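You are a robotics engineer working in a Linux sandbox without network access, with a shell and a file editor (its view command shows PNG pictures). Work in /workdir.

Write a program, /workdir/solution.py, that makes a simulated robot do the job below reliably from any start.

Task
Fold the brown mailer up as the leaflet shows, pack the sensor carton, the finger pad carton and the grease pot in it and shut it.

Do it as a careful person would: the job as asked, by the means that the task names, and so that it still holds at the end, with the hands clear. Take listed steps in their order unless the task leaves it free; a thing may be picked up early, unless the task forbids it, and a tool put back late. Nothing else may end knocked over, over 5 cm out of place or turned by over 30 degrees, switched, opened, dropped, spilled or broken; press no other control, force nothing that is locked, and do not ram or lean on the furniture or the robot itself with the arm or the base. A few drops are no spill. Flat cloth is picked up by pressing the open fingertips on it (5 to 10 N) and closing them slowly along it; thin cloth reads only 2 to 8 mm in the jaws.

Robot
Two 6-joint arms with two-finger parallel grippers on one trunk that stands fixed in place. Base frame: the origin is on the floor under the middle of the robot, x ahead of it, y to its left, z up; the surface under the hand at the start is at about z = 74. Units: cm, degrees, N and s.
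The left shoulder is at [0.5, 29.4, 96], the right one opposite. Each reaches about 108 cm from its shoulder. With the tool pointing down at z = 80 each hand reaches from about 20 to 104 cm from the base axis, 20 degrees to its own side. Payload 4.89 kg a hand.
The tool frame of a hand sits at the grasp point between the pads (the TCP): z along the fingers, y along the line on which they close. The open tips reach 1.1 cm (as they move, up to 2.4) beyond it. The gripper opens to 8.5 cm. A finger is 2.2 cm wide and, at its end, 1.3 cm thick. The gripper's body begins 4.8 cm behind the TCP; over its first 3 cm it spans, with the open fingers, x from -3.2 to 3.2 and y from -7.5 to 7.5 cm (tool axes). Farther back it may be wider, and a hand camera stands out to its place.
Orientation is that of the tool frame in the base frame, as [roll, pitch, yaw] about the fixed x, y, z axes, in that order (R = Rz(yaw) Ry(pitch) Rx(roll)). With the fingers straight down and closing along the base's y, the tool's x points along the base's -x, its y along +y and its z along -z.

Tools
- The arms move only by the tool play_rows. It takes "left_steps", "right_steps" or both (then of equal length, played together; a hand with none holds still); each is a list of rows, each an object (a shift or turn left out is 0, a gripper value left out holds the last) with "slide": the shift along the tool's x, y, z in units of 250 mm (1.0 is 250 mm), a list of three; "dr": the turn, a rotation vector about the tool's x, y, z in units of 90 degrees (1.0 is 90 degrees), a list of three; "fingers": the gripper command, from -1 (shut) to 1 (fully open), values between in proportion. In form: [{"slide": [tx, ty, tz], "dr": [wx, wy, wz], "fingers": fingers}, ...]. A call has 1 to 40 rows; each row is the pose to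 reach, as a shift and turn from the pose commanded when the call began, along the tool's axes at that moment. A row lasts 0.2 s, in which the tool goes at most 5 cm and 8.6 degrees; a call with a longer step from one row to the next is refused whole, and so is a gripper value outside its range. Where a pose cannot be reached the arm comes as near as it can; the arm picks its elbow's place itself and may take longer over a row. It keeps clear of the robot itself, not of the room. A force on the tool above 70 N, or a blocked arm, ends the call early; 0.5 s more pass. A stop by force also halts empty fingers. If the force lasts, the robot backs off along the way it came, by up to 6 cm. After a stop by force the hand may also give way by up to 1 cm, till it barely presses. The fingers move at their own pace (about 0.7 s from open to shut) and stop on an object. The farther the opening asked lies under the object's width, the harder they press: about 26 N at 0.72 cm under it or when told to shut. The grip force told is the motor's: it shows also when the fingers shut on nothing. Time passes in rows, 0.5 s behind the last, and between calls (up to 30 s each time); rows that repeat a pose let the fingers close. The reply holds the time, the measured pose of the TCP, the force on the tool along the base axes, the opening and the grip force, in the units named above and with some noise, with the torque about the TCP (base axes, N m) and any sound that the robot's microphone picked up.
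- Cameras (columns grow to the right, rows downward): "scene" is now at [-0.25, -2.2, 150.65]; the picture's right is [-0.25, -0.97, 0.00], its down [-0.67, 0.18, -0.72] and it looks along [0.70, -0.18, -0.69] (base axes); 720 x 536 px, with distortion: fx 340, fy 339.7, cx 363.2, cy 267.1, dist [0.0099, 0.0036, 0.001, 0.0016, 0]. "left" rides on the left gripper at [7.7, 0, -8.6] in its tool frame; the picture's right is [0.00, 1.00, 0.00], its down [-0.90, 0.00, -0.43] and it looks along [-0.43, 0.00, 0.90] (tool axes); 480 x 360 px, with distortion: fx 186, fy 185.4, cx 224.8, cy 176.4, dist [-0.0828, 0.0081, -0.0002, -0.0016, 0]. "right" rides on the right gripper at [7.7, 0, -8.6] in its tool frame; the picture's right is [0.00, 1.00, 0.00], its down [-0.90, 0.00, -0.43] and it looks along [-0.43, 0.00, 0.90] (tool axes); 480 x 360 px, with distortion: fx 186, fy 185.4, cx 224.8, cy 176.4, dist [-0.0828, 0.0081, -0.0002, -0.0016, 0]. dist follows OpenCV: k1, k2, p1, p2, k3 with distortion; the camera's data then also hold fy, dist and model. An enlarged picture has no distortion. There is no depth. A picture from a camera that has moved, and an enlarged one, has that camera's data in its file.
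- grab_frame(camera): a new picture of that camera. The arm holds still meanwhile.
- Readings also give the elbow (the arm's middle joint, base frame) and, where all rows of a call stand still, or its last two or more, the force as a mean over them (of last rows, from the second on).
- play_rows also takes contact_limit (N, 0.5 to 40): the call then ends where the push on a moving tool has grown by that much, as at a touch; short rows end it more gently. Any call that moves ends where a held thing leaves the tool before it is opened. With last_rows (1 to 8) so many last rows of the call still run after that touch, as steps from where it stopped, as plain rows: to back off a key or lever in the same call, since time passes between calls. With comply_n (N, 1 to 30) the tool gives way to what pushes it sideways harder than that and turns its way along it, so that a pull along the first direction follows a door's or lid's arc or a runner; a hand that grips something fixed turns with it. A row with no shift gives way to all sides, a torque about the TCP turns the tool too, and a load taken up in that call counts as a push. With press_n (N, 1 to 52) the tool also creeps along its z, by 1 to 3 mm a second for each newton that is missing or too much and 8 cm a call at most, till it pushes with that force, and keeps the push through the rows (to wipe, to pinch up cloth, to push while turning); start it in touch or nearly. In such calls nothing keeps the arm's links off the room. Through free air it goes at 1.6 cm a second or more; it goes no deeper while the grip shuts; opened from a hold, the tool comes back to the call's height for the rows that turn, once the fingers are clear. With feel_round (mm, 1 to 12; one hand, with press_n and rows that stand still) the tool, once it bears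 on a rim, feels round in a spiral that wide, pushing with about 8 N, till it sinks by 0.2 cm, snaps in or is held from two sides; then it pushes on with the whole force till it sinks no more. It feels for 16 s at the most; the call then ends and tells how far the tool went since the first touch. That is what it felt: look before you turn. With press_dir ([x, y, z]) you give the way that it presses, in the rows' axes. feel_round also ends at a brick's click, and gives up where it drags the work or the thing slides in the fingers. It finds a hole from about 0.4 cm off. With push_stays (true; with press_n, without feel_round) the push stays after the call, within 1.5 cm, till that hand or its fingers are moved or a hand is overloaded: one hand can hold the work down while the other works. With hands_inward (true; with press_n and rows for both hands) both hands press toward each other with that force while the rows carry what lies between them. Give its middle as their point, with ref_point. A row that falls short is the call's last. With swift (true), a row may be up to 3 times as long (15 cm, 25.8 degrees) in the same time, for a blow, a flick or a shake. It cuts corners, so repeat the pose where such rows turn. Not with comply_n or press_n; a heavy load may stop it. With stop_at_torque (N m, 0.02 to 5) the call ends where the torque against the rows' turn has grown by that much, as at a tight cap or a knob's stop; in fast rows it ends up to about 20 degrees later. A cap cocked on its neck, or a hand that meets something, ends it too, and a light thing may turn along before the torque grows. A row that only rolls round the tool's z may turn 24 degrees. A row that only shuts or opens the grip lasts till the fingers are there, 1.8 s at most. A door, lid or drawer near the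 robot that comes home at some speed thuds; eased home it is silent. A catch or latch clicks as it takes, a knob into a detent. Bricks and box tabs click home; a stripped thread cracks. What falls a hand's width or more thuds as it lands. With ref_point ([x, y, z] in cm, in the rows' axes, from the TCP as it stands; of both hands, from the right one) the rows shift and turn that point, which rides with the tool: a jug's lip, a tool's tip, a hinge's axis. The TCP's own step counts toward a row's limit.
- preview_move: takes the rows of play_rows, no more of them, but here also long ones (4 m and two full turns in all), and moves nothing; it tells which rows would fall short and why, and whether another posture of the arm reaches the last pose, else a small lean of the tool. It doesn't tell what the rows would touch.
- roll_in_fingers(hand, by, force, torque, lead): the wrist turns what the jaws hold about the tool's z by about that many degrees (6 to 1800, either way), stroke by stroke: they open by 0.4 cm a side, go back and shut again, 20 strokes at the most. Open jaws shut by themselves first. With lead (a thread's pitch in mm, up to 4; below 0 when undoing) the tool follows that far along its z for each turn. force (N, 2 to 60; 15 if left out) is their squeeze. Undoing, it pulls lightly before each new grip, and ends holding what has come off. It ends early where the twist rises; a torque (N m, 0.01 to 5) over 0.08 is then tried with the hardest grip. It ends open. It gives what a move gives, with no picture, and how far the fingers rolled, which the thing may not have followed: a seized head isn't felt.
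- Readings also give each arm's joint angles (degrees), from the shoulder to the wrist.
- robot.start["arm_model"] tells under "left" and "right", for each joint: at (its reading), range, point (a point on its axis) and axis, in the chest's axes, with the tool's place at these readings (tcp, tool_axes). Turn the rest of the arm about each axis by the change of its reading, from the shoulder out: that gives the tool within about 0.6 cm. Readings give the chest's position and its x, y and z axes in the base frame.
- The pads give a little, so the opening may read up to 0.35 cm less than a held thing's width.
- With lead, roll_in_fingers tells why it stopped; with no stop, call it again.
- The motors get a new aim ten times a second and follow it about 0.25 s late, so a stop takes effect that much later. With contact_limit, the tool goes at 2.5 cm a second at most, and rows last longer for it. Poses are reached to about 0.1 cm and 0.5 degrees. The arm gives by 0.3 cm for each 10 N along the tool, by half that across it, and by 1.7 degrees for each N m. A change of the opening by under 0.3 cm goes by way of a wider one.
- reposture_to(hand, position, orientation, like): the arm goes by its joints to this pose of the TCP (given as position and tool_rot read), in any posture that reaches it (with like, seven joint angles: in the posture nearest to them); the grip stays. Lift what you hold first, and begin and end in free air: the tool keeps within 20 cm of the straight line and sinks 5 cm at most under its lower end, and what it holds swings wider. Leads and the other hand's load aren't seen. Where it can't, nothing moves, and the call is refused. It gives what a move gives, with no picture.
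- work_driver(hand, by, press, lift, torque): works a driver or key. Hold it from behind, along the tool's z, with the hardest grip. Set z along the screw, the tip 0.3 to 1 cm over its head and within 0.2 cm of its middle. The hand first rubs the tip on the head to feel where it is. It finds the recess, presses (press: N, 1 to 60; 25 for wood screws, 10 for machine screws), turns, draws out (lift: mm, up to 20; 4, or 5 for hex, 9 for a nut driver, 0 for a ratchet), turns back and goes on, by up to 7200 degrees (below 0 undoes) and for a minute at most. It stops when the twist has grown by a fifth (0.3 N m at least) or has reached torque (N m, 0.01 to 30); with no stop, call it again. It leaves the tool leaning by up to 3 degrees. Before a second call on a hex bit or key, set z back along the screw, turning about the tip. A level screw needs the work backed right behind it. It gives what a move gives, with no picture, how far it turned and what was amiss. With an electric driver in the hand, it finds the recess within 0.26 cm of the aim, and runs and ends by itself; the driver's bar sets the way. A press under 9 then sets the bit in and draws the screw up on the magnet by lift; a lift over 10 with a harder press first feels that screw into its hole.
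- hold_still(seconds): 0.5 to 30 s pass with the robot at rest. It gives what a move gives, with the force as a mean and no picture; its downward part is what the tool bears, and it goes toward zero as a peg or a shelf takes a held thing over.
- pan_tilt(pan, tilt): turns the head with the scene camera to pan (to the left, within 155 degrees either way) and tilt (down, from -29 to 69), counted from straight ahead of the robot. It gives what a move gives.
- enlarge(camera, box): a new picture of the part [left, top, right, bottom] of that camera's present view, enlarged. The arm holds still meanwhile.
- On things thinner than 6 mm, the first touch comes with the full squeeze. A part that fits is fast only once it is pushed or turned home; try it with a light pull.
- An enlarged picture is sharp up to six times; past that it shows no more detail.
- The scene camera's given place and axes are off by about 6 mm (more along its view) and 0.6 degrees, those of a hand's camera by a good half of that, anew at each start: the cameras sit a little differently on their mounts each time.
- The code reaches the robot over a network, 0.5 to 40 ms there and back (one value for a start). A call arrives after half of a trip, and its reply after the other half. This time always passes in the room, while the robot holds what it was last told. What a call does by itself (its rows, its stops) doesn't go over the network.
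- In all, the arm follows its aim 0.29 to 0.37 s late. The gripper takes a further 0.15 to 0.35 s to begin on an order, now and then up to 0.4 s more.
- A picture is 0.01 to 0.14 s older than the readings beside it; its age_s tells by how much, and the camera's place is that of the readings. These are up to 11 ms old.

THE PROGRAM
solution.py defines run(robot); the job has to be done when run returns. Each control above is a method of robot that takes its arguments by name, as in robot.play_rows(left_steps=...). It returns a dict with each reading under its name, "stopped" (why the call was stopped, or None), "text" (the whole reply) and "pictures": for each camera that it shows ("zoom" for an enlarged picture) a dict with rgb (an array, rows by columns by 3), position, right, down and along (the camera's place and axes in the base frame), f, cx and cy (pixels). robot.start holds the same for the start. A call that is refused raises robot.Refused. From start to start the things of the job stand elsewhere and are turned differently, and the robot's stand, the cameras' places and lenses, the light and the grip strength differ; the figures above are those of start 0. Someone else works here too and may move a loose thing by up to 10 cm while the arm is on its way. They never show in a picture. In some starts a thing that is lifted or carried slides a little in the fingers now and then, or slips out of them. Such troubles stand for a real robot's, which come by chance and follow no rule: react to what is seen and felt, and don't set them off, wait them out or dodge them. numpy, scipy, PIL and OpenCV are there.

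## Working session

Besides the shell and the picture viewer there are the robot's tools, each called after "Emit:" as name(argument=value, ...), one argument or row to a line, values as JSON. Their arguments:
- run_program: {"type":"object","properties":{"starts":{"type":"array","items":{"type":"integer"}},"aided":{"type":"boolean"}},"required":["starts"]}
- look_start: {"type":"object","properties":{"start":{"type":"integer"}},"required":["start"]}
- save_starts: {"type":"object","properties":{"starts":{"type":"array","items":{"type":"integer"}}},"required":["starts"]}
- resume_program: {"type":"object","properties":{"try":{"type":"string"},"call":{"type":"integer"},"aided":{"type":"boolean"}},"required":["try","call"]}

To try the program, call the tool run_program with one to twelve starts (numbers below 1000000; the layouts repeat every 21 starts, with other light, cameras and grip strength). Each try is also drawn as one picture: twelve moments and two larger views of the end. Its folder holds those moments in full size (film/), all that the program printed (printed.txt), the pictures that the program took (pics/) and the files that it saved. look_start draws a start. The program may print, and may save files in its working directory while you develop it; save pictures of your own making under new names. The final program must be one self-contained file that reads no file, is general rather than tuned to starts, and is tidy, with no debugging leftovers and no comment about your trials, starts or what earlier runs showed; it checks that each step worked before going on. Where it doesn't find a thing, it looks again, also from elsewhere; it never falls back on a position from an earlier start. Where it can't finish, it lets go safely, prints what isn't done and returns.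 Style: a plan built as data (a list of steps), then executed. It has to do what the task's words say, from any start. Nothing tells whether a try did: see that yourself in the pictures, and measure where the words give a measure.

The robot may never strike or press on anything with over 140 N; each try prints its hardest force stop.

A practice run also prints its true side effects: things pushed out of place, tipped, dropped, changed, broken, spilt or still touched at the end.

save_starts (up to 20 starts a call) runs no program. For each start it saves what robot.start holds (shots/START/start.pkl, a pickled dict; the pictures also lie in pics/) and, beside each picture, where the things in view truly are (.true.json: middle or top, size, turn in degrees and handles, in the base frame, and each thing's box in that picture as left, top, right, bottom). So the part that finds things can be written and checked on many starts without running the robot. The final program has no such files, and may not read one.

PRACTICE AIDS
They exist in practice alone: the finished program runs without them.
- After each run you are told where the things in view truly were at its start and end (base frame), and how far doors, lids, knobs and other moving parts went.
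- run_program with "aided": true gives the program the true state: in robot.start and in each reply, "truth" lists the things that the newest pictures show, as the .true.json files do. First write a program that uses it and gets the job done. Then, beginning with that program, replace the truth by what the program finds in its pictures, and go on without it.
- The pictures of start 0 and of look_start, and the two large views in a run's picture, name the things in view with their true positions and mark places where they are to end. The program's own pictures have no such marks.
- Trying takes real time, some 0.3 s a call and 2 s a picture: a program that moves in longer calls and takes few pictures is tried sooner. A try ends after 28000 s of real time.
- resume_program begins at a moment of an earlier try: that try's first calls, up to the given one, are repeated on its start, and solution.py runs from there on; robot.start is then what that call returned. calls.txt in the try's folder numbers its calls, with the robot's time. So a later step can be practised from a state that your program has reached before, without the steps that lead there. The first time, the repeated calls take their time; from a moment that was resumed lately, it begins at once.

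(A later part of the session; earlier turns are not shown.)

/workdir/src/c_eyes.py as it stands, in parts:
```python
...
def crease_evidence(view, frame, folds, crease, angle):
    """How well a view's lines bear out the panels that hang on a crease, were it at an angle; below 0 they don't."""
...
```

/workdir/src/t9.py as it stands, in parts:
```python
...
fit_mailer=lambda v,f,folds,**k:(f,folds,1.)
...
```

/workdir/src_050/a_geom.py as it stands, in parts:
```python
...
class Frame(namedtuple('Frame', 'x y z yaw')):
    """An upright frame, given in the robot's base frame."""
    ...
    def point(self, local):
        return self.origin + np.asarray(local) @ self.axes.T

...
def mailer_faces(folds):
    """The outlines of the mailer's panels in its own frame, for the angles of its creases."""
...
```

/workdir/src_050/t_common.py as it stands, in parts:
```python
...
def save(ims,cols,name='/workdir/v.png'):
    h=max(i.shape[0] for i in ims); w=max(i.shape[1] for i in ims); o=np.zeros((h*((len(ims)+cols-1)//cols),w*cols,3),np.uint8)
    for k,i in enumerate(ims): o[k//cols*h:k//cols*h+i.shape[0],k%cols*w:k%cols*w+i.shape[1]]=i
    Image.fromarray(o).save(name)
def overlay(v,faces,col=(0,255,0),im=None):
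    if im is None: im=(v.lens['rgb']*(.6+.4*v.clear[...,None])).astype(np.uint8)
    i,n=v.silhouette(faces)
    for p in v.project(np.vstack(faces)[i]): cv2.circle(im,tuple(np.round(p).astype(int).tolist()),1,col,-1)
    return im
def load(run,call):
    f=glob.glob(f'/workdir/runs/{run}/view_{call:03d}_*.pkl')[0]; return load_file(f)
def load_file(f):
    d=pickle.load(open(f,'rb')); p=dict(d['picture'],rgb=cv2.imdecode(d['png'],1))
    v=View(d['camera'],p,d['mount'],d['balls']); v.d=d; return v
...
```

```bash
cd /workdir; cat src/d_rig.py; cat src/t27.py
```

```text
# ------------------------------------------------------------------------------------------------------------ moving

def stepped(start, poses, speed=4.5, spin=8.):
    """The rows from a start through the poses, with at most speed cm and spin degrees from one to the next."""
    rows = []
    for pose in poses:
        count = max(np.linalg.norm(pose.p - start.p) / speed, np.linalg.norm(rotation_between(start.R, pose.R)) / spin)
        count = max(1, math.ceil(count - 1e-6))
        rows += [start.toward(pose, (k + 1) / count) for k in range(count)]
        start = pose
    return rows


def within_reach(side, pose, room=1.):
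    """A pose drawn in toward the arm's base, or pushed out from it, as far as the arm demands."""
    inward = unit((arm_base(side) - pose.p) * (1, 1, 0))
    for _ in range(3):
        arm = posture(side, pose)
        pose = pose.shifted(inward * 1.1 * (max(0., 1. - arm.spare) - max(0., room - arm.room)))
    return pose


def lifted(side, pose, height):
    return within_reach(side, pose.raised(height))


def crossing(side, start, goal):
    """The waypoints from one pose to another that keep the wrist off the body and its roll inside its range."""
    middle = start.toward(goal, .5)
    unwound = middle._replace(R=attitude(arm_base(side) - middle.p))
    ways = [[goal]] + [[within_reach(side, via, 6.), goal] for via in (middle, unwound)]
    return next((way for way in ways if reachable(side, stepped(start, way), 0.)), ways[-1])


class Rig:
    """The robot's two arms and its cameras, in the base frame."""

    def __init__(self, robot):
        self.robot, self.reading = robot, robot.start
        self.aims = {side: self.pose(side) for side in NAMES}
        self.lenses = dict(robot.start['pictures'])
        self.lens_poses = dict(self.aims)
        self.mounts = {camera: np.zeros(6) for camera in self.lenses}
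        self.clicked = False

    def pose(self, side):
        name = NAMES[side]
        R = Rotation.from_euler('xyz', self.reading[f'{name}_tool_rot'], degrees=True).as_matrix()
        return Pose(np.array(self.reading[f'{name}_position'], float), R, min(self.reading[f'{name}_opening'], 8.5))

    def force(self, side):
        return np.array(self.reading[f'{NAMES[side]}_wrist_force'], float)

    def call(self, tool, **arguments):
        try:
            reply = getattr(self.robot, tool)(**arguments)
        except self.robot.Refused as refusal:
            raise Trouble(f'{tool} was refused: {refusal}') from refusal
        if 'left_position' in reply:
            self.reading = reply
        self.clicked |= 'click' in reply['text']
        noted(self, tool, reply)  #D
        return reply

    def sync(self, side):
        """Takes the hand's measured pose as the one that the next rows start from."""
        self.aims[side] = self.pose(side)._replace(opening=self.aims[side].opening)

    def is_safe(self, paths):
        """Whether the arms can follow the paths without meeting each other."""
        poses = dict(self.aims)
        for k in range(max(map(len, paths.values()))):
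            poses.update({side: path[k] for side, path in paths.items() if k < len(path)})
            if gap(*(arm_balls(side, pose) for side, pose in poses.items())) < -.8:
                return False
        return all(reachable(side, path, 0.) for side, path in paths.items())

    def row(self, side, pose, with_fingers):
        aim = self.aims[side]
        row = {'slide': ((pose.p - aim.p) @ aim.R / 25).tolist(), 'dr': (rotation_between(aim.R, pose.R) / 90).tolist()}
        return dict(row, fingers=float(np.clip(pose.opening / 4.25 - 1, -1, 1))) if with_fingers else row

    def play(self, paths, carrying=False, **options):
        """Plays each hand's rows; gives the reason if they were stopped.

        What slides between the fingers stops a call as a lost load does, so the rows go on unless a load is gone.
        """
        if not self.is_safe(paths):
            unsafe(self, paths)  #D
            raise Trouble('the arms cannot take that way')
        resumed = 0
        while any(paths.values()):
            length = min(max(map(len, paths.values())), 40)
            batch = {side: (path + [(path or [self.aims[side]])[-1]] * length)[:length] for side, path in paths.items()}
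            steps = {f'{NAMES[side]}_steps': [self.row(side, pose, not options) for pose in rows]
                     for side, rows in batch.items()}
            reply = self.call('play_rows', **steps, **options)
            stopped = reply['stopped'] or ('a pose was out of reach' if 'out of reach' in reply['text'] else None)
            for side, rows in batch.items():
                self.aims[side] = rows[-1]
                if stopped or 'press_n' in options:
                    self.sync(side)
            slid = re.search(r'row (\d+).*left the tool', stopped or '')
            if stopped and (not slid or resumed > 5 or carrying and not all(map(self.has_load, paths))):
                return stopped
            paths = {side: path[int(slid[1]) - 1 if slid else length:] for side, path in paths.items()}
            if slid:
                paths = {side: stepped(self.aims[side], path[:1], 1.5) + path[1:] for side, path in paths.items()}
                resumed += 1
        return None

    def move(self, side, poses, speed=4.5, spin=8., hold=0, **options):
        rows = stepped(self.aims[side], poses, speed, spin)
        return self.play({side: rows + rows[-1:] * hold}, **options)

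    def route(self, side, goal, height):
        """The three legs of a way that goes up to a height, across, and down to a goal."""
        start = self.aims[side]
        up, over = lifted(side, start, height), lifted(side, goal, height)
        return stepped(start, [up]), stepped(up, crossing(side, up, over)), stepped(over, [goal], 3.5) + [goal] * 2

    def travel(self, goals, height):
        """Takes hands through free air to their goals: together if they can, else in turn."""
        legs = {side: self.route(side, goal, height) for side, goal in goals.items()}
        lengths = np.max([list(map(len, route)) for route in legs.values()], 0)
        paths = {side: [row for leg, length in zip(route, lengths) for row in leg + leg[-1:] * (length - len(leg))]
                 for side, route in legs.items()}
        if len(goals) > 1 and not self.is_safe(paths):
            for side in sorted(goals, key=lambda each: not self.is_safe({each: paths[each]})):
                self.travel({side: goals[side]}, height)
        elif stopped := self.play(paths):
            raise Trouble(stopped)
        for side in goals:
            self.sync(side)

    def wait(self, seconds):
        self.call('hold_still', seconds=seconds)

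    def touch(self, side, depth=3., force=3.):
        """Lowers a hand till it touches something."""
        if not self.move(side, [self.aims[side].shifted(-UP * depth)], .15, contact_limit=force):
            raise Trouble('there was nothing under the fingers')

    def pressing(self, side, force):
        """The options of a call in which a hand presses straight down."""
        return {'press_n': force, 'press_dir': (-UP @ self.aims[side].R).tolist()}

    def is_pressing(self, side):
        return self.force(side)[2] > 8

    def is_gripping(self, side):
        return self.reading[f'{NAMES[side]}_finger_force'] > 3 and self.pose(side).opening > .1

    def has_load(self, side):
        return self.pose(side).opening > 2.5

    def press(self, side, force, preload):
        """Leaves a hand that touches the card pressing on it, with no sideways push but the preload."""
        options = dict(self.pressing(side, force), push_stays=True)
        inward = unit((arm_base(side) - self.aims[side].p) * (1, 1, 0))
        self.move(side, [self.aims[side].shifted(inward * .2 * (not self.is_pressing(side)))], .06, hold=4, **options)
        sideways = (self.force(side) - preload) * (1, 1, 0)
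        if np.linalg.norm(sideways) > 3:
            self.move(side, [self.aims[side].shifted(sideways / 40)], .06, hold=2, **options)
        if self.force(side)[2] < force / 2:
            raise Trouble('the hand does not hold the mailer down')

    def let_go(self, side):
        """Lifts a hand that presses on something."""
        self.move(side, [self.aims[side].shifted(UP * 3.6)], .6, hold=2)
        self.sync(side)

    def view(self, camera, picture):
        balls = np.vstack([arm_balls(side, self.pose(side)) for side in NAMES])
        seen(self, camera, picture, balls)  #D
        return View(camera, picture, self.mounts[camera], balls)

    def grab(self, camera):
        self.lenses[camera] = self.call('grab_frame', camera=camera)['pictures'][camera]
        self.lens_poses.update({side: self.pose(side) for side, name in NAMES.items() if name == camera})
        return self.view(camera, self.lenses[camera])

    def face(self, point):
        """Turns the head toward a point and takes a picture."""
        offset = np.subtract(point[:3], self.lenses['scene']['position'])
        self.call('pan_tilt', pan=heading(offset), tilt=min(heading((math.hypot(*offset[:2]), -offset[2])), 69.))
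        return self.grab('scene')

    def zoom(self, camera, points):
        """An enlarged picture of the part of a camera's view that holds the points."""
        lens = self.lenses[camera]
        for side, name in NAMES.items():
            if name == camera:
                then, now = self.lens_poses[side], self.pose(side)
                points = then.p + (points - now.p) @ now.R @ then.R.T
        pixels = View(camera, lens, self.mounts[camera], np.zeros((0, 4))).project(points)
        whole = np.array(lens['rgb'].shape[1::-1])
        half = whole / 2 * np.clip((np.ptp(pixels, axis=0) / whole).max(), 1 / 6, 1)
        centre = np.clip((pixels.min(0) + pixels.max(0)) / 2, half, whole - half)
        box = [int(edge) for edge in (*(centre - half), *(centre + half))]
        return self.view(camera, self.call('enlarge', camera=camera, box=box)['pictures']['zoom'])

for run in sorted(glob.glob('/workdir/runs/050*'))+sorted(glob.glob('/workdir/runs/047*')):
    o=run[-3:]
    for f in sorted(glob.glob(run+'/view_*.pkl')):
        d=pickle.load(open(f,'rb'))
        if not d['step'].startswith('slide') or d['camera']=='scene' or not d['true']: continue
        v=load_file(f); T=Frame(*d['true'])
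        if np.linalg.norm(v.position[:2]-T.origin[:2])>24 or v.lens['f']>330: continue
        rs=np.random.RandomState(len(o)); a=rs.uniform(0,360)
        F=Frame(T.x+3*cos(a),T.y+3*sin(a),74.,T.yaw+1)
        s=search_mailer([v],{},F,5,4); G,_,sup=fit_mailer([v],s,{})
        e=math.dist(G[:2],T[:2]); o+=f' {sup:.2f}/{e:.1f}'+'*'*int(e>1)
    print(o,flush=True)
```

```bash
cd /workdir; cat > src/t28.py <<'EOF'
ims=[]
for run in ['053_start183','053_start174','053_start184','053_start191']:
    for f in sorted(glob.glob(f'/workdir/runs/{run}/view_*.pkl')):
        d=pickle.load(open(f,'rb'))
        if d['step']=='shut the lid' and d['camera']!='scene': last=f
    v=load_file(last); F=Frame(*v.d['frame']); print(last, v.d['folds'])
    ims.append(overlay(v,[F.point(x) for x in mailer_faces(v.d['folds'])]))
save(ims,2)
EOF
./ot t28.py
```

```text
/workdir/runs/053_start183/view_435_left.pkl {'back wall': 90, 'lid': 90, 'tuck flap': 90, 'left back ear': np.float64(87.67638510272779), 'right back ear': np.float64(81.85754573920782), 'left front ear': np.float64(90.0), 'right front ear': np.float64(90.0), 'front wall': np.float64(92.13953618926432), 'left outer wall': np.float64(88.55242730929415), 'left wall top': 90, 'left inner wall': 90, 'right outer wall': np.float64(90.32779481748874), 'right wall top': 90, 'right inner wall': 90, 'left lid wing': np.float64(88.08008388633093), 'right lid wing': np.float64(87.81438280464546)}
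/workdir/runs/053_start174/view_439_left.pkl {'back wall': 90, 'lid': 90, 'tuck flap': 90, 'left back ear': np.float64(83.39208377973276), 'right back ear': np.float64(88.65617137499368), 'left front ear': np.float64(90.0), 'right front ear': np.float64(90.0), 'front wall': np.float64(96.87009730275174), 'left outer wall': np.float64(89.18283990323404), 'left wall top': 90, 'left inner wall': 90, 'right outer wall': np.float64(89.2531544743482), 'right wall top': 90, 'right inner wall': 90, 'left lid wing': np.float64(84.79676967140762), 'right lid wing': np.float64(91.39191649230251)}
/workdir/runs/053_start184/view_432_left.pkl {'back wall': 90, 'lid': 90, 'tuck flap': 90, 'left back ear': np.float64(80.49234679164502), 'right back ear': np.float64(86.16182679603223), 'left front ear': np.float64(90.0), 'right front ear': np.float64(90.0), 'front wall': np.float64(96.60567217011945), 'left outer wall': np.float64(88.37434019486255), 'left wall top': 90, 'left inner wall': 90, 'right outer wall': np.float64(91.3876655380182), 'right wall top': 90, 'right inner wall': 90, 'left lid wing': np.float64(87.54537170806613), 'right lid wing': np.float64(89.70671134487908)}
/workdir/runs/053_start191/view_432_right.pkl {'back wall': 90, 'lid': 90, 'tuck flap': 90, 'left back ear': np.float64(89.95937618755191), 'right back ear': np.float64(83.10785479786512), 'left front ear': np.float64(90.0), 'right front ear': np.float64(90.0), 'front wall': np.float64(91.66723018722696), 'left outer wall': np.float64(88.47292371201557), 'left wall top': 90, 'left inner wall': 90, 'right outer wall': np.float64(88.42875721856721), 'right wall top': 90, 'right inner wall': 90, 'left lid wing': np.float64(89.8799545111813), 'right lid wing': np.float64(88.24360247030066)}
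```

View /workdir/v.png

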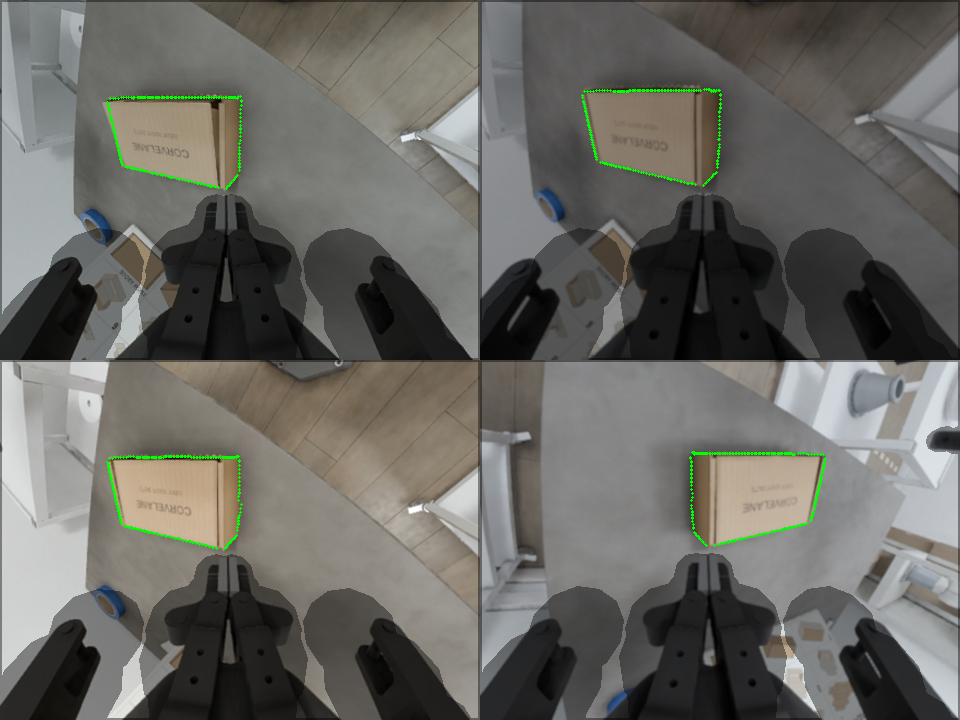

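```bash
cd /workdir; cat > src/t28.py <<'EOF'
for run in sorted(glob.glob('/workdir/runs/053*')):
    for f in sorted(glob.glob(f'{run}/view_*.pkl')):
        d=pickle.load(open(f,'rb'))
        if d['step']=='shut the lid' and d['camera']!='scene': last=f
    v=load_file(last); F=Frame(*v.d['frame']); folds=v.d['folds']
    G,fo,sup=fit_mailer([v],F,folds,['lid'])
    print(run[-3:],f"{fo['lid']:.1f} {sup:.2f}",' '.join(f"{crease_evidence(v,G,folds,'lid',a):.1f}" for a in range(70,94,2)), '|', ' '.join(f"{fit_mailer([v],F,{**folds,'lid':a},reaches=(.6,.4,.3))[2]:.2f}" for a in (74,78,82,86,90)))
EOF
./ot t28.py; sed -n 1,265p src/a_geom.py
```

```text
174 90.0 0.85 0.2 0.8 1.4 2.6 3.9 4.8 5.6 6.2 6.2 5.9 1.0 5.4 | 0.79 0.83 0.84 0.82 0.85
175 90.0 0.98 -0.6 0.2 1.9 3.4 4.2 4.9 5.7 6.3 6.6 6.0 1.4 5.2 | 0.69 0.80 0.90 0.98 0.98
177 90.0 0.97 -1.2 -0.4 0.9 2.4 3.2 4.2 5.1 5.9 6.3 5.2 3.7 5.3 | 0.74 0.80 0.92 0.95 0.97
178 90.0 0.98 -0.7 0.1 1.5 2.5 3.2 4.2 5.4 6.0 6.2 4.6 3.3 3.2 | 0.71 0.80 0.87 0.99 0.98
181 90.0 0.99 -0.8 -0.1 1.4 2.7 3.5 4.4 5.3 6.0 6.3 4.8 3.6 3.3 | 0.69 0.77 0.88 0.98 0.99
183 90.0 0.91 0.8 2.1 4.0 5.2 6.3 6.8 6.8 6.7 6.3 3.4 3.3 2.9 | 0.70 0.86 0.98 0.89 0.92
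184 90.0 0.97 0.1 0.8 2.1 2.9 3.5 4.4 5.3 6.0 6.2 6.1 3.6 5.1 | 0.78 0.84 0.91 0.95 0.97
191 90.0 0.99 -0.5 0.3 1.4 2.5 3.2 3.9 4.6 5.7 6.6 4.7 4.7 4.6 | 0.71 0.76 0.95 1.00 0.99
200 90.0 0.98 0.3 1.0 1.9 3.0 4.1 4.7 5.2 5.6 6.1 6.3 5.5 5.6 | 0.75 0.79 0.92 0.98 0.98
201 90.0 0.95 -0.4 0.4 1.8 3.1 3.8 4.4 5.1 5.7 6.5 3.9 3.4 3.8 | 0.68 0.81 0.91 0.95 0.95
203 90.0 0.96 -0.4 0.4 1.8 3.4 4.2 5.0 5.7 6.4 6.7 4.1 3.5 3.6 | 0.69 0.76 0.89 0.95 0.96
206 90.0 0.91 -0.3 0.4 1.4 2.8 3.7 4.5 5.2 6.1 6.9 5.8 4.6 4.8 | 0.71 0.81 0.88 0.88 0.91
"""Folds the brown mailer, packs the two cartons and the grease pot in it and shuts it.

Lengths are in cm, angles in degrees and forces in N. The mailer's frame has its origin on the table under the middle
of the mailer's floor, u along the long walls and v toward the lid. A side is 1 (right) or -1 (left); it names a hand
and, once the mailer faces the robot, the end of the mailer that this hand works on.
"""
import itertools
import math
import re
from collections import namedtuple

import cv2
import numpy as np
from scipy import ndimage
from scipy.spatial import KDTree
from scipy.spatial.transform import Rotation


class Trouble(Exception):
    """A move or a step did not do what it should."""


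# ---------------------------------------------------------------------------------------------------------- geometry

UP = np.array([0., 0., 1.])
FRONT = (0, -1)
RIGHT, LEFT = 1, -1
NAMES = {RIGHT: 'right', LEFT: 'left'}
TABLE_HEIGHT = 74.


def sin(deg):
    return np.sin(np.radians(deg))


def cos(deg):
    return np.cos(np.radians(deg))


def heading(vector):
    return math.degrees(math.atan2(vector[1], vector[0]))


def wrap(deg, period=360):
    return (deg + period / 2) % period - period / 2


def unit(vector):
    return np.asarray(vector, float) / np.linalg.norm(vector)


def turn(axis, deg):
    """The rotation matrix about an axis."""
    return cv2.Rodrigues(unit(axis) * math.radians(deg))[0]


def rotation_between(a, b):
    """The rotation vector, along the axes a, that turns them into the axes b."""
    return Rotation.from_matrix(a.T @ b).as_rotvec(degrees=True)


class Frame(namedtuple('Frame', 'x y z yaw')):
    """An upright frame, given in the robot's base frame."""

    @property
    def origin(self):
        return np.array(self[:3])

    @property
    def axes(self):
        return turn(UP, self.yaw)

    def point(self, local):
        return self.origin + np.asarray(local) @ self.axes.T

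    def local(self, point):
        return (np.asarray(point) - self.origin) @ self.axes

    def place(self, pose):
        return Pose(self.point(pose.p), self.axes @ pose.R, pose.opening)


def tip_length(opening):
    """How far the finger ends reach beyond the grasp point."""
    return math.sqrt(5.715 ** 2 - (opening / 2 - .6) ** 2) - 3.283


class Pose(namedtuple('Pose', 'p R opening')):
    """A hand's grasp point, its tool axes and the opening of its fingers."""

    @property
    def tip(self):
        return self.p + self.R[:, 2] * tip_length(self.opening)

    def shifted(self, shift):
        return self._replace(p=self.p + shift)

    def raised(self, height):
        return self.shifted(UP * max(0., height - self.tip[2]))

    def backed(self, distance):
        return self.shifted(-self.R[:, 2] * distance)

    def toward(self, other, part):
        rotation = Rotation.from_rotvec(rotation_between(self.R, other.R) * part, degrees=True).as_matrix()
        return Pose(self.p + (other.p - self.p) * part, self.R @ rotation, other.opening)


def attitude(camera, lean=0., toward=None):
    """Tool axes with the fingers down and the camera on a given side; the wrist then leans toward a direction."""
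    x = unit([*camera[:2], 0])
    upright = np.column_stack([x, np.cross(x, UP), -UP])
    return turn(np.cross(UP, x if toward is None else [*toward[:2], 0]), lean) @ upright


def tip_at(point, R, opening=0., offset=(0, 0)):
    """The pose whose finger ends, or a spot beside their middle, are at a point."""
    return Pose(np.asarray(point, float) - R @ [*offset, tip_length(opening)], R, opening)


# ------------------------------------------------------------------------------------------------- the things' shapes

CARD = .15
Panel = namedtuple('Panel', 'parent crease axis outline')


def cut_blank():
    """The mailer's panels, each with a point and the axis of its crease and its outline on the flat blank."""
    def whole(half):
        return half + [(-u, v) for u, v in half[::-1]]

    ear = [(8.85, 5.3), (13.15, 5.3), (13.55, 5.75), (13.55, 8.5), (11.05, 10.), (8.85, 10.15)]
    wing = [(8.27, 10.6), (9.5, 11.), (10.5, 11.85), (11.9, 13.6), (12.7, 15.), (12.7, 18.45), (8.27, 20.)]
    panels = {
        'floor': Panel(None, None, None, whole([(9.08, -5.1), (9.08, 5.1)])),
        'front wall': Panel('floor', (0, -5.1), (-1, 0),
                            whole([(8.85, -5.1), (8.85, -10.3), (1.1, -10.3), (.6, -9.4)])),
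        'back wall': Panel('floor', (0, 5.1), (1, 0), whole([(8.85, 5.1), (8.85, 10.28)])),
        'lid': Panel('back wall', (0, 10.28), (1, 0), whole([(8.27, 10.28), (8.27, 20.25)])),
        'tuck flap': Panel('lid', (0, 20.25), (1, 0),
                           whole([(7.9, 20.25), (7.9, 22.9), (7.6, 24.), (6.8, 24.8), (5.7, 25.1)])),
    }
    for side, end in NAMES.items():
        for name, parent, outline in (
                ('front ear', 'front wall', [(u, -v) for u, v in ear]),
                ('back ear', 'back wall', ear),
                ('lid wing', 'lid', wing),
                ('outer wall', 'floor', [(9.08, -5.22), (14.28, -5.22), (14.28, 5.22), (9.08, 5.22)]),
                ('wall top', f'{end} outer wall', [(14.28, -4.95), (14.76, -4.95), (14.76, 4.95), (14.28, 4.95)]),
                ('inner wall', f'{end} wall top', [(14.76, -4.95), (19.85, -4.63), (19.85, 4.63), (14.76, 4.95)])):
            mirrored = [(side * u, v) for u, v in outline]
            panels[f'{end} {name}'] = Panel(parent, mirrored[0], (0, -side), mirrored)
    return panels


def dotted(corners, spacing=.5):
    """Points all round a polygon."""
    corners = np.asarray(corners, float)
    return np.vstack([np.linspace(a, b, 1 + int(np.linalg.norm(b - a) / spacing), endpoint=False)
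                      for a, b in zip(corners, np.roll(corners, -1, 0))])


PANELS = cut_blank()
OUTLINES = {name: dotted([(u, v, CARD / 2) for u, v in panel.outline]) for name, panel in PANELS.items()}
BLANK = np.vstack(list(OUTLINES.values()))[::4]


def mailer_faces(folds):
    """The outlines of the mailer's panels in its own frame, for the angles of its creases."""
    placed = {'floor': (np.eye(3), np.zeros(3))}
    for name, panel in PANELS.items():
        if panel.parent:
            R, shift = placed[panel.parent]
            crease, fold = np.array([*panel.crease, CARD / 2]), turn([*panel.axis, 0], folds.get(name, 0.))
            placed[name] = (R @ fold, R @ (crease - fold @ crease) + shift)
    return [OUTLINES[name] @ R.T + shift for name, (R, shift) in placed.items()]


class Item(namedtuple('Item', 'name colour width length height round')):
    """A thing to pack; its frame lies under its middle, with the first axis across its width."""

    def faces(self):
        if self.round:
            plan = [(cos(a), sin(a)) for a in range(0, 360, 20)]
        else:
            plan = [(1, 1), (-1, 1), (-1, -1), (1, -1)]
        foot = np.array([(x * self.width / 2, y * self.length / 2, 0.) for x, y in plan])
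        top = foot + UP * self.height
        walls = zip(foot, np.roll(foot, 1, 0), np.roll(top, 1, 0), top)
        return [dotted(face, .3) for face in (top, *walls)]


SENSOR = Item('sensor carton', 'blue', 4., 6., 2.2, False)
FINGER_PADS = Item('finger pad carton', 'yellow', 3.6, 5.4, 2., False)
POT = Item('grease pot', 'red', 4., 4., 2.4, True)
ITEMS = (SENSOR, FINGER_PADS, POT)


# ------------------------------------------------------------------------------------------------- the robot's shape

Posture = namedtuple('Posture', 'spare room roll links')


def arm_base(side):
    return np.array([6., -42. * side, 96.])


def home(side):
    """A pose out of the way, from which the hand's camera looks over the table."""
    return tip_at([48, -50 * side, TABLE_HEIGHT + 28], attitude((-1, 0), 15))


def posture(side, pose):
    """An arm at a pose: how much farther it could stretch and fold, its wrist's roll, and its links."""
    base, along = arm_base(side), pose.R[:, 2]
    wrist = pose.p - 24.2 * along
    out = wrist - base
    pan = heading(out) - side * math.degrees(math.asin(min(1., 13.4 / math.hypot(*out[:2]))))
    ahead, left = np.array([cos(pan), sin(pan), 0.]), np.array([-sin(pan), cos(pan), 0.])
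    outward, last = -side * left, unit(np.cross(along, left))
    bend = wrist - 10 * last
    forearm = bend + 12.7 * outward
    x, z = (forearm - base) @ ahead, forearm[2] - base[2]
    span = math.hypot(x, z)
    lift = math.atan2(z, x) + math.acos(np.clip((42.5 ** 2 + span ** 2 - 39.2 ** 2) / (85 * span), -1, 1))
    elbow = base + 42.5 * (ahead * math.cos(lift) + UP * math.sin(lift)) - .7 * outward
    roll = math.degrees(math.atan2(np.cross(last, pose.R[:, 0]) @ along, -last @ pose.R[:, 0]))
    links = [(base - 13.8 * outward, elbow - 13.1 * outward, 5.8), (elbow - 13.1 * outward, elbow, 5.8),
             (elbow, forearm, 4.4), (forearm + 2 * outward, bend, 4.4), (bend - 2.5 * last, wrist, 4.4),
             (wrist - 2.5 * along, pose.p - 11 * along, 4.3)]
    return Posture(81.7 - span, min(span - 16.5, math.hypot(*out[:2]) - 18), roll, links)


def hand_balls(pose):
    """Balls (x, y, z, radius) that fill a gripper and its camera."""
    tip, half = tip_length(pose.opening), pose.opening / 2
    balls = [(0, 0, -8.5, 3.9), (0, 0, -5.5, 2.2), (7.7, 0, -9.3, 2.4), (5, 0, -11, 1.6), (-4.2, 0, -7.8, 2),
             (-4.2, 0, -10, 2)]
    for s in (1, -1):
        balls += [(7.7, s, -9.3, 2.2), (0, s * (half + .5), tip - 1, 1.2), (0, s * (half + .6), tip - 2.8, 1.3),
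                  (0, s * (half + 1.6), tip - 5, 1.7), (0, s * 5.9, -3, 1.7), (0, s * 5.9, -5.3, 1.7),
                  (0, s * 5.6, -7.3, 1.7), (0, s * (half / 2 + 1), -4, 2)]
    balls = np.array(balls, float)
    return np.column_stack([pose.p + balls[:, :3] @ pose.R.T, balls[:, 3]])


def arm_balls(side, pose):
    """Balls that fill a whole arm."""
    chains = [np.linspace([*a, radius], [*b, radius], 2 + int(np.linalg.norm(b - a) / 3.5))
              for a, b, radius in posture(side, pose).links]
    return np.vstack([*chains, hand_balls(pose)])


def gap(balls, others):
    distances = np.linalg.norm(balls[:, None, :3] - others[None, :, :3], axis=2)
    return (distances - balls[:, None, 3] - others[None, :, 3]).min()


def reachable(side, poses, spare=1.):
    """Whether an arm can pass through the poses without its wrist meeting a stop."""
    postures = [posture(side, pose) for pose in poses]
    rolls = np.array([each.roll for each in postures])
    return (min(min(each.spare, each.room) for each in postures) >= spare
            and abs(rolls).max() <= 175 - 3 * min(spare, 2) and (abs(np.diff(rolls)) < 120).all())
```

```bash
cd /workdir; ./sec 053_start175 18 20 150; echo; for d in runs/053_*; do ./sec $(basename $d) 17 18 | tr '|' '\n' | grep -E 'upright|opened|pinched|held' | head -5| tr '\n' '|'; echo; done; echo;  for d in runs/053_*; do ./sec $(basename $d) 4 5 | tr '|' '\n' | grep -E 'upright|opened|pinched' | head -4| tr '\n' '|'; echo; done
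```

```text
398 held 0.87 0.42|400 shutting L=30|401 shutting LLW=92 L=50|402 shutting|403 shutting TF=69|404 shutting TF=84|405 shutting TF=102|406 shutting TF=121|407 shutting L=59|408 shutting L=67|409 shutting rF[-0 -3 1] LLW=96 L=73 TF=109|410 shutting rF[0 2 1] TF=98|411 shutting rF[2 1 10]|412 shutting rF[0 9 20]|TROUBLE the lid has caught on something ['shut_lid:1889', 'ease:1878']|412 failed|417 found 0.51 rF[-0 -0 0] lF[0 -0 -0] e[-0.14 0.13 -0.3]| lid -161/0.64 -161/0.64 -116/0.62 108/0.66 297/1.00 297/1.00|418 found 1.00 51 e[-0.13 0.14 -0.3]|424 held 1.00 0.47 lF[-1 -2 22] LLW=88|426 shutting|427 shutting|428 shutting|429 shutting|430 shutting|431 shutting|432 shutting|433 shutting L=78|434 shutting L=81 TF=95|435 shutting L=86|436 shutting|437 shutting|438 shutting|439 shutting L=90 TF=89|444 found 1.00 lF[0 0 0] e[-0.14 0.19 -0.3]| covers -1 110 146 172 203 239 265 287 305 325 341 352 354 352|448 found 1.00 90 e[-0.14 0.19 -0.3]| ex lid 100 6.1/5.0|452 held 1.00 0.52 lF[1 -1 22]|453 ready|454 squared FW=89 e[-0.23 0.50 1.3]|456 off|459 found 1.00 90 lF[0 0 -1] e[-0.14 0.19 -0.3]| ex lid 95 5.6/5.2|462 end|

375 held 0.91 0.34 lF[-1 -1 23]|378 pinched ro0.21 L=-32 TF=18|379 upright BW=85 L=8 TF=-3|380 opened L=4 TF=-0|382 pinched rF[1 2 0] ro0.18|
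356 held 0.85 0.42 lF[-1 0 22]|359 pinched ro0.18 L=-33 TF=19|360 upright rF[-0 0 -4] L=9 TF=-2|361 opened rF[0 -0 -0] L=5 TF=0|363 pinched ro0.22|
369 held 0.88 0.45 lF[0 -0 21]|372 pinched ro0.18 L=-32 TF=18|373 upright rF[-1 1 -5] L=10 TF=-4|374 opened rF[1 0 -0] L=7|376 pinched ro0.23|
337 held 0.84 0.06 lF[0 -1 21]|340 pinched ro0.20 L=-33 TF=19|341 upright rF[-2 1 -6] L=7 TF=-3|342 opened rF[1 -0 1] e[-0.06 -0.04 -0.6]|344 pinched rF[-0 2 2] ro0.20|
362 held 0.87 0.06 lF[1 -0 21]|365 pinched rF[-1 -2 0] ro0.19 L=-35 TF=20|366 upright rF[-2 1 -0] L=7 TF=-2|367 opened L=4|369 pinched rF[0 1 1] ro0.17|
371 held 0.90 0.48 lF[1 0 22]|374 pinched ro0.19 L=-31 TF=18|375 upright rF[-1 1 -4] lF[-0 -3 23] L=9 TF=-3|376 opened rF[0 0 -0] lF[1 1 21] TF=-0|378 pinched ro0.23|
367 held 0.84 0.41 lF[0 0 22]|370 pinched ro0.21 L=-33 TF=18|371 upright rF[-1 1 -4] L=7 TF=-3|372 opened rF[-0 0 0] L=4 e[0.04 0.03 -0.9]|374 pinched ro0.20 L=7|
368 held 0.89 0.37 rF[0 -1 23]|371 pinched lo0.22 L=-32 TF=17|372 upright rF[0 -6 22] lF[2 1 -5] L=6 TF=-3 f(-5.2 0.2 1.5 -1)|373 opened rF[2 -0 22] lF[-0 1 1] TF=-1 e[-0.14 0.20 1.0] f(-5.2 0.3 1.2 0)|375 pinched lo0.24 TF=-4|
343 held 0.91 0.20 rF[1 -3 21]|346 pinched lF[1 -2 0] lo0.19 L=-33 TF=19|347 upright lF[1 1 -4] L=9 TF=-3|348 opened rF[-0 -0 22] lF[1 -0 -0] L=5|350 pinched lo0.18 e[-0.04 0.08 0.9]|
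349 held 0.90 0.08 rF[1 -2 24]|352 pinched rF[-1 0 21] lo0.19 L=-33 TF=18|353 upright lF[0 1 -3] L=7 TF=-3 e[-0.11 0.03 0.5] f(-5.1 0.4 1.5 0)|354 opened L=4 TF=0 f(-5.0 0.5 1.2 0)|356 pinched rF[1 -1 24] lF[-0 1 1] lo0.23|
334 held 0.91 0.17 rF[-0 -0 22]|337 pinched lo0.19 L=-33 TF=18|338 upright lF[1 0 -4] L=7 TF=-3|339 opened lF[1 1 0] L=4|341 pinched lo0.20|
331 held 0.88 0.12 rF[-0 -3 21]|334 pinched rF[-0 -0 23] lF[-2 1 3] lo0.19 L=-35 TF=18|335 upright lF[1 0 -3] L=6 TF=-3|336 opened lF[0 0 0] L=3|338 pinched lo0.21 L=5|

91 pinched ro0.23 L=-0 TF=90|92 upright rF[-5 1 2] BW=84 L=9 TF=-3|93 opened rF[0 0 0] BW=80 TF=29|95 pinched ro0.19 BW=58 L=49 TF=-16|
90 pinched rF[0 -3 1] ro0.21 L=-0 TF=89|91 upright rF[-4 1 2] BW=84 L=10 TF=-3|92 opened rF[-0 0 0] BW=79 TF=30|94 pinched rF[-3 0 2] ro0.20 BW=35 L=79 TF=-25|
94 pinched rF[-1 -0 1] ro0.19 L=0 TF=90|95 upright rF[-3 2 -0] BW=85 L=8 TF=-3|96 opened rF[1 -1 -0] BW=79 TF=33|98 pinched ro0.21 BW=31 L=84 TF=-26|
68 pinched rF[0 -0 1] ro0.22 L=0 TF=90|69 upright rF[-7 1 0] BW=85 L=8 TF=-3|70 opened rF[0 0 0] BW=79 TF=31|72 pinched ro0.25 BW=34 L=81 TF=-24|
93 pinched rF[-2 -4 1] ro0.21 L=-0 TF=89|94 upright rF[-3 1 0] BW=84 L=8 TF=-2|95 opened rF[1 0 1] BW=78 TF=35 e[0.19 -0.18 -1.1]|97 pinched ro0.20 BW=31 L=84 TF=-25|
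102 pinched rF[1 2 -1] ro0.19 L=0 TF=90|103 upright rF[-2 1 -1] BW=86 L=8 TF=-3|104 opened rF[1 0 -0] BW=80 TF=32|106 pinched ro0.19 BW=35 L=81 TF=-26|
92 pinched rF[0 -2 1] ro0.20 L=-0 TF=90|93 upright rF[-2 1 -1] BW=85 L=8 TF=-2|94 opened rF[1 0 0] BW=79 TF=33|96 pinched rF[-1 -0 3] ro0.19 BW=36 L=78 TF=-24|
69 pinched lF[1 0 1] lo0.20 L=0 TF=90|70 upright lF[9 1 2] BW=84 L=9 TF=-3 e[-0.13 -0.05 1.2]|71 opened lF[-1 1 -1] BW=79 TF=30|73 pinched lF[1 0 2] lo0.19 BW=34 L=80 TF=-24|
81 pinched lF[1 2 -0] lo0.19 L=0 TF=90|82 upright lF[4 0 -0] BW=85 L=8 TF=-3|83 opened lF[0 0 0] BW=79 TF=34|85 pinched lo0.22 BW=34 L=82 TF=-26|
59 pinched lF[1 -2 0] lo0.23 L=0 TF=90|60 upright lF[3 1 2] BW=84 L=8 TF=-3|61 opened lF[-1 1 -1] BW=79 TF=32|63 pinched lo0.20 BW=31 L=85 TF=-26|
68 pinched lo0.22 L=-0 TF=90|69 upright lF[6 1 -1] BW=84 L=9 TF=-3|70 opened lF[-1 0 -1] BW=78 TF=34|72 pinched lo0.19 BW=34 L=81 TF=-25|
69 pinched lF[1 -2 2] lo0.19 L=-0 TF=90|70 upright lF[9 1 1] BW=84 L=10 TF=-3|71 opened lF[0 1 -0] BW=79 L=7 TF=31|73 pinched lF[-1 1 2] lo0.22 BW=34 L=81 TF=-24|
```

```bash
cd /workdir; for d in runs/050_* runs/047_*; do echo -n "$(basename $d) "; ./sec $(basename $d) 4 5 | tr '|' '\n' | grep -E 'upright|opened|pinched| over' | head -3| tr '\n' '|'; echo; done
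```

```text
050_start168 104 pinched rF[-0 -3 2] ro0.19 L=-0 TF=90|108 pinched rF[-0 2 1] ro0.19 BW=86 L=4 TF=-0|110 over rF[-2 -2 8] BW=162 LBE=-74 L=-73|
050_start169 88 pinched rF[-0 0 1] ro0.19 L=-0 TF=90|92 pinched ro0.23 BW=88 L=4 TF=-1|94 over rF[-2 -1 4] BW=160 LBE=-69 L=-71|
050_start170 70 pinched lF[1 -2 -0] lo0.18 L=0 TF=90|74 pinched lF[1 2 0] lo0.25 BW=88 L=3 TF=-1|76 over lF[3 0 4] BW=160 L=-71 RBE=-70|
050_start171 92 pinched ro0.22 L=0 TF=90|96 pinched rF[-1 1 -0] ro0.21 BW=87 L=4 TF=-1 e[-0.04 -0.03 -0.8]|98 over rF[-2 -0 6] BW=161 LBE=-72 L=-72|
050_start172 80 pinched ro0.21 TF=89|84 pinched ro0.21 BW=89 TF=-1|86 over rF[0 0 6] BW=162 LBE=-74 L=-72|
050_start173 69 pinched rF[-2 1 0] ro0.21 L=0 TF=90|73 pinched rF[0 2 2] ro0.21 BW=89 TF=-0 e[-0.02 -0.02 -1.3]|75 over rF[1 -0 6] BW=162 LBE=-74 L=-72|
050_start176 79 pinched rF[0 3 -1] ro0.20 L=0 TF=90|83 pinched rF[-1 0 1] ro0.24 BW=88 L=3 TF=-1 e[0.23 0.01 -1.4]|85 over rF[-4 0 6] BW=162 LBE=-74 L=-73|
050_start179 118 pinched lF[0 -2 1] lo0.17 L=-0 TF=89|122 pinched lF[3 1 1] lo0.19 BW=53 L=55 TF=-18|124 over L=94 TF=-56|
050_start180 58 pinched lF[1 -1 1] lo0.20 L=0 TF=90|62 pinched lF[0 1 2] lo0.21 BW=87 L=4 TF=-1 e[-0.10 -0.10 1.0]|64 over lF[2 -0 7] BW=161 L=-72 RBE=-72|
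050_start182 78 pinched lF[3 -3 2] lo0.20 L=-0 TF=90|83 pinched lF[4 2 0] lo0.25 BW=88 L=3 TF=-1 e[-0.12 -0.08 1.1]|85 over lF[3 -1 6] BW=162 L=-73 RBE=-74|
050_start185 80 pinched lF[0 -1 2] lo0.17 L=-0 TF=90|84 pinched lF[-1 1 2] lo0.19 BW=86 L=4 TF=-0|86 over lF[-2 1 8] BW=163 L=-74 RBE=-78|
050_start188 91 pinched rF[0 1 0] ro0.23 L=0 TF=90|95 pinched ro0.21 BW=89 TF=-0|97 over rF[-1 -1 8] BW=162 LBE=-75 L=-74 RBE=-75|
047_start147 106 pinched rF[-0 2 0] ro0.19 TF=90|110 pinched ro0.23 BW=88 L=3 TF=-1|112 over rF[-2 -1 6] BW=161 LBE=-73 L=-72|
047_start148 91 pinched rF[-0 1 1] ro0.23 TF=90|96 pinched ro0.20 BW=88 TF=-1|98 over rF[-0 -1 9] BW=162 LBE=-75 L=-73 RBE=-75|
047_start149 70 pinched lF[1 -2 0] lo0.22 TF=90|74 pinched lF[0 2 0] lo0.21 BW=88 L=3 TF=-0|76 over lF[1 -1 7] BW=162 L=-73 RBE=-74|
047_start151 80 pinched rF[-0 -4 2] ro0.22 TF=90|84 pinched rF[-1 0 0] ro0.20 BW=86 L=5 TF=-0|86 over rF[-1 -1 7] lF[1 -1 42] BW=162 LBE=-74 L=-74|
047_start155 103 pinched rF[1 -1 0] ro0.23 TF=90|107 pinched rF[-0 2 1] ro0.20 BW=88 L=3 TF=-1|109 over rF[0 -1 7] BW=162 LBE=-74 L=-73|
047_start159 59 pinched lo0.20 TF=90|63 pinched lo0.20 BW=88 L=3 TF=-0|65 over lF[1 0 7] BW=162 L=-73 RBE=-75|
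047_start162 101 pinched rF[0 -2 1] ro0.18 TF=90|106 pinched rF[-0 2 1] ro0.22 BW=88 TF=-1|108 over rF[3 -0 8] BW=162 LBE=-75 L=-73|
047_start163 91 pinched rF[-1 -3 -0] ro0.20 TF=89|95 pinched rF[-1 1 1] ro0.22 BW=88 L=3 TF=-1 e[-0.05 -0.11 -1.2]|97 over rF[-1 0 8] BW=162 LBE=-75 L=-74|
047_start164 72 pinched lF[0 0 0] lo0.20 TF=90|76 pinched lo0.20 BW=87 L=4 TF=-0|78 over lF[2 -1 7] BW=162 L=-72 RBE=-73|
047_start165 100 pinched rF[-1 -2 1] ro0.19 TF=90|104 pinched rF[0 1 -0] ro0.23 BW=87 L=4 TF=-1 e[0.10 -0.05 -1.1]|106 over rF[-4 -1 6] BW=161 LBE=-72 L=-73|
047_start166 78 pinched ro0.21 TF=90|82 pinched ro0.19 BW=88 L=3 TF=-1|84 over rF[-1 1 5] BW=153 LBE=-41 L=-62|
047_start167 87 pinched rF[0 -3 0] ro0.21 TF=90|91 pinched rF[0 2 0] ro0.19 BW=87 L=4 TF=-0|93 over rF[0 -1 7] BW=162 LBE=-73 L=-73|
```

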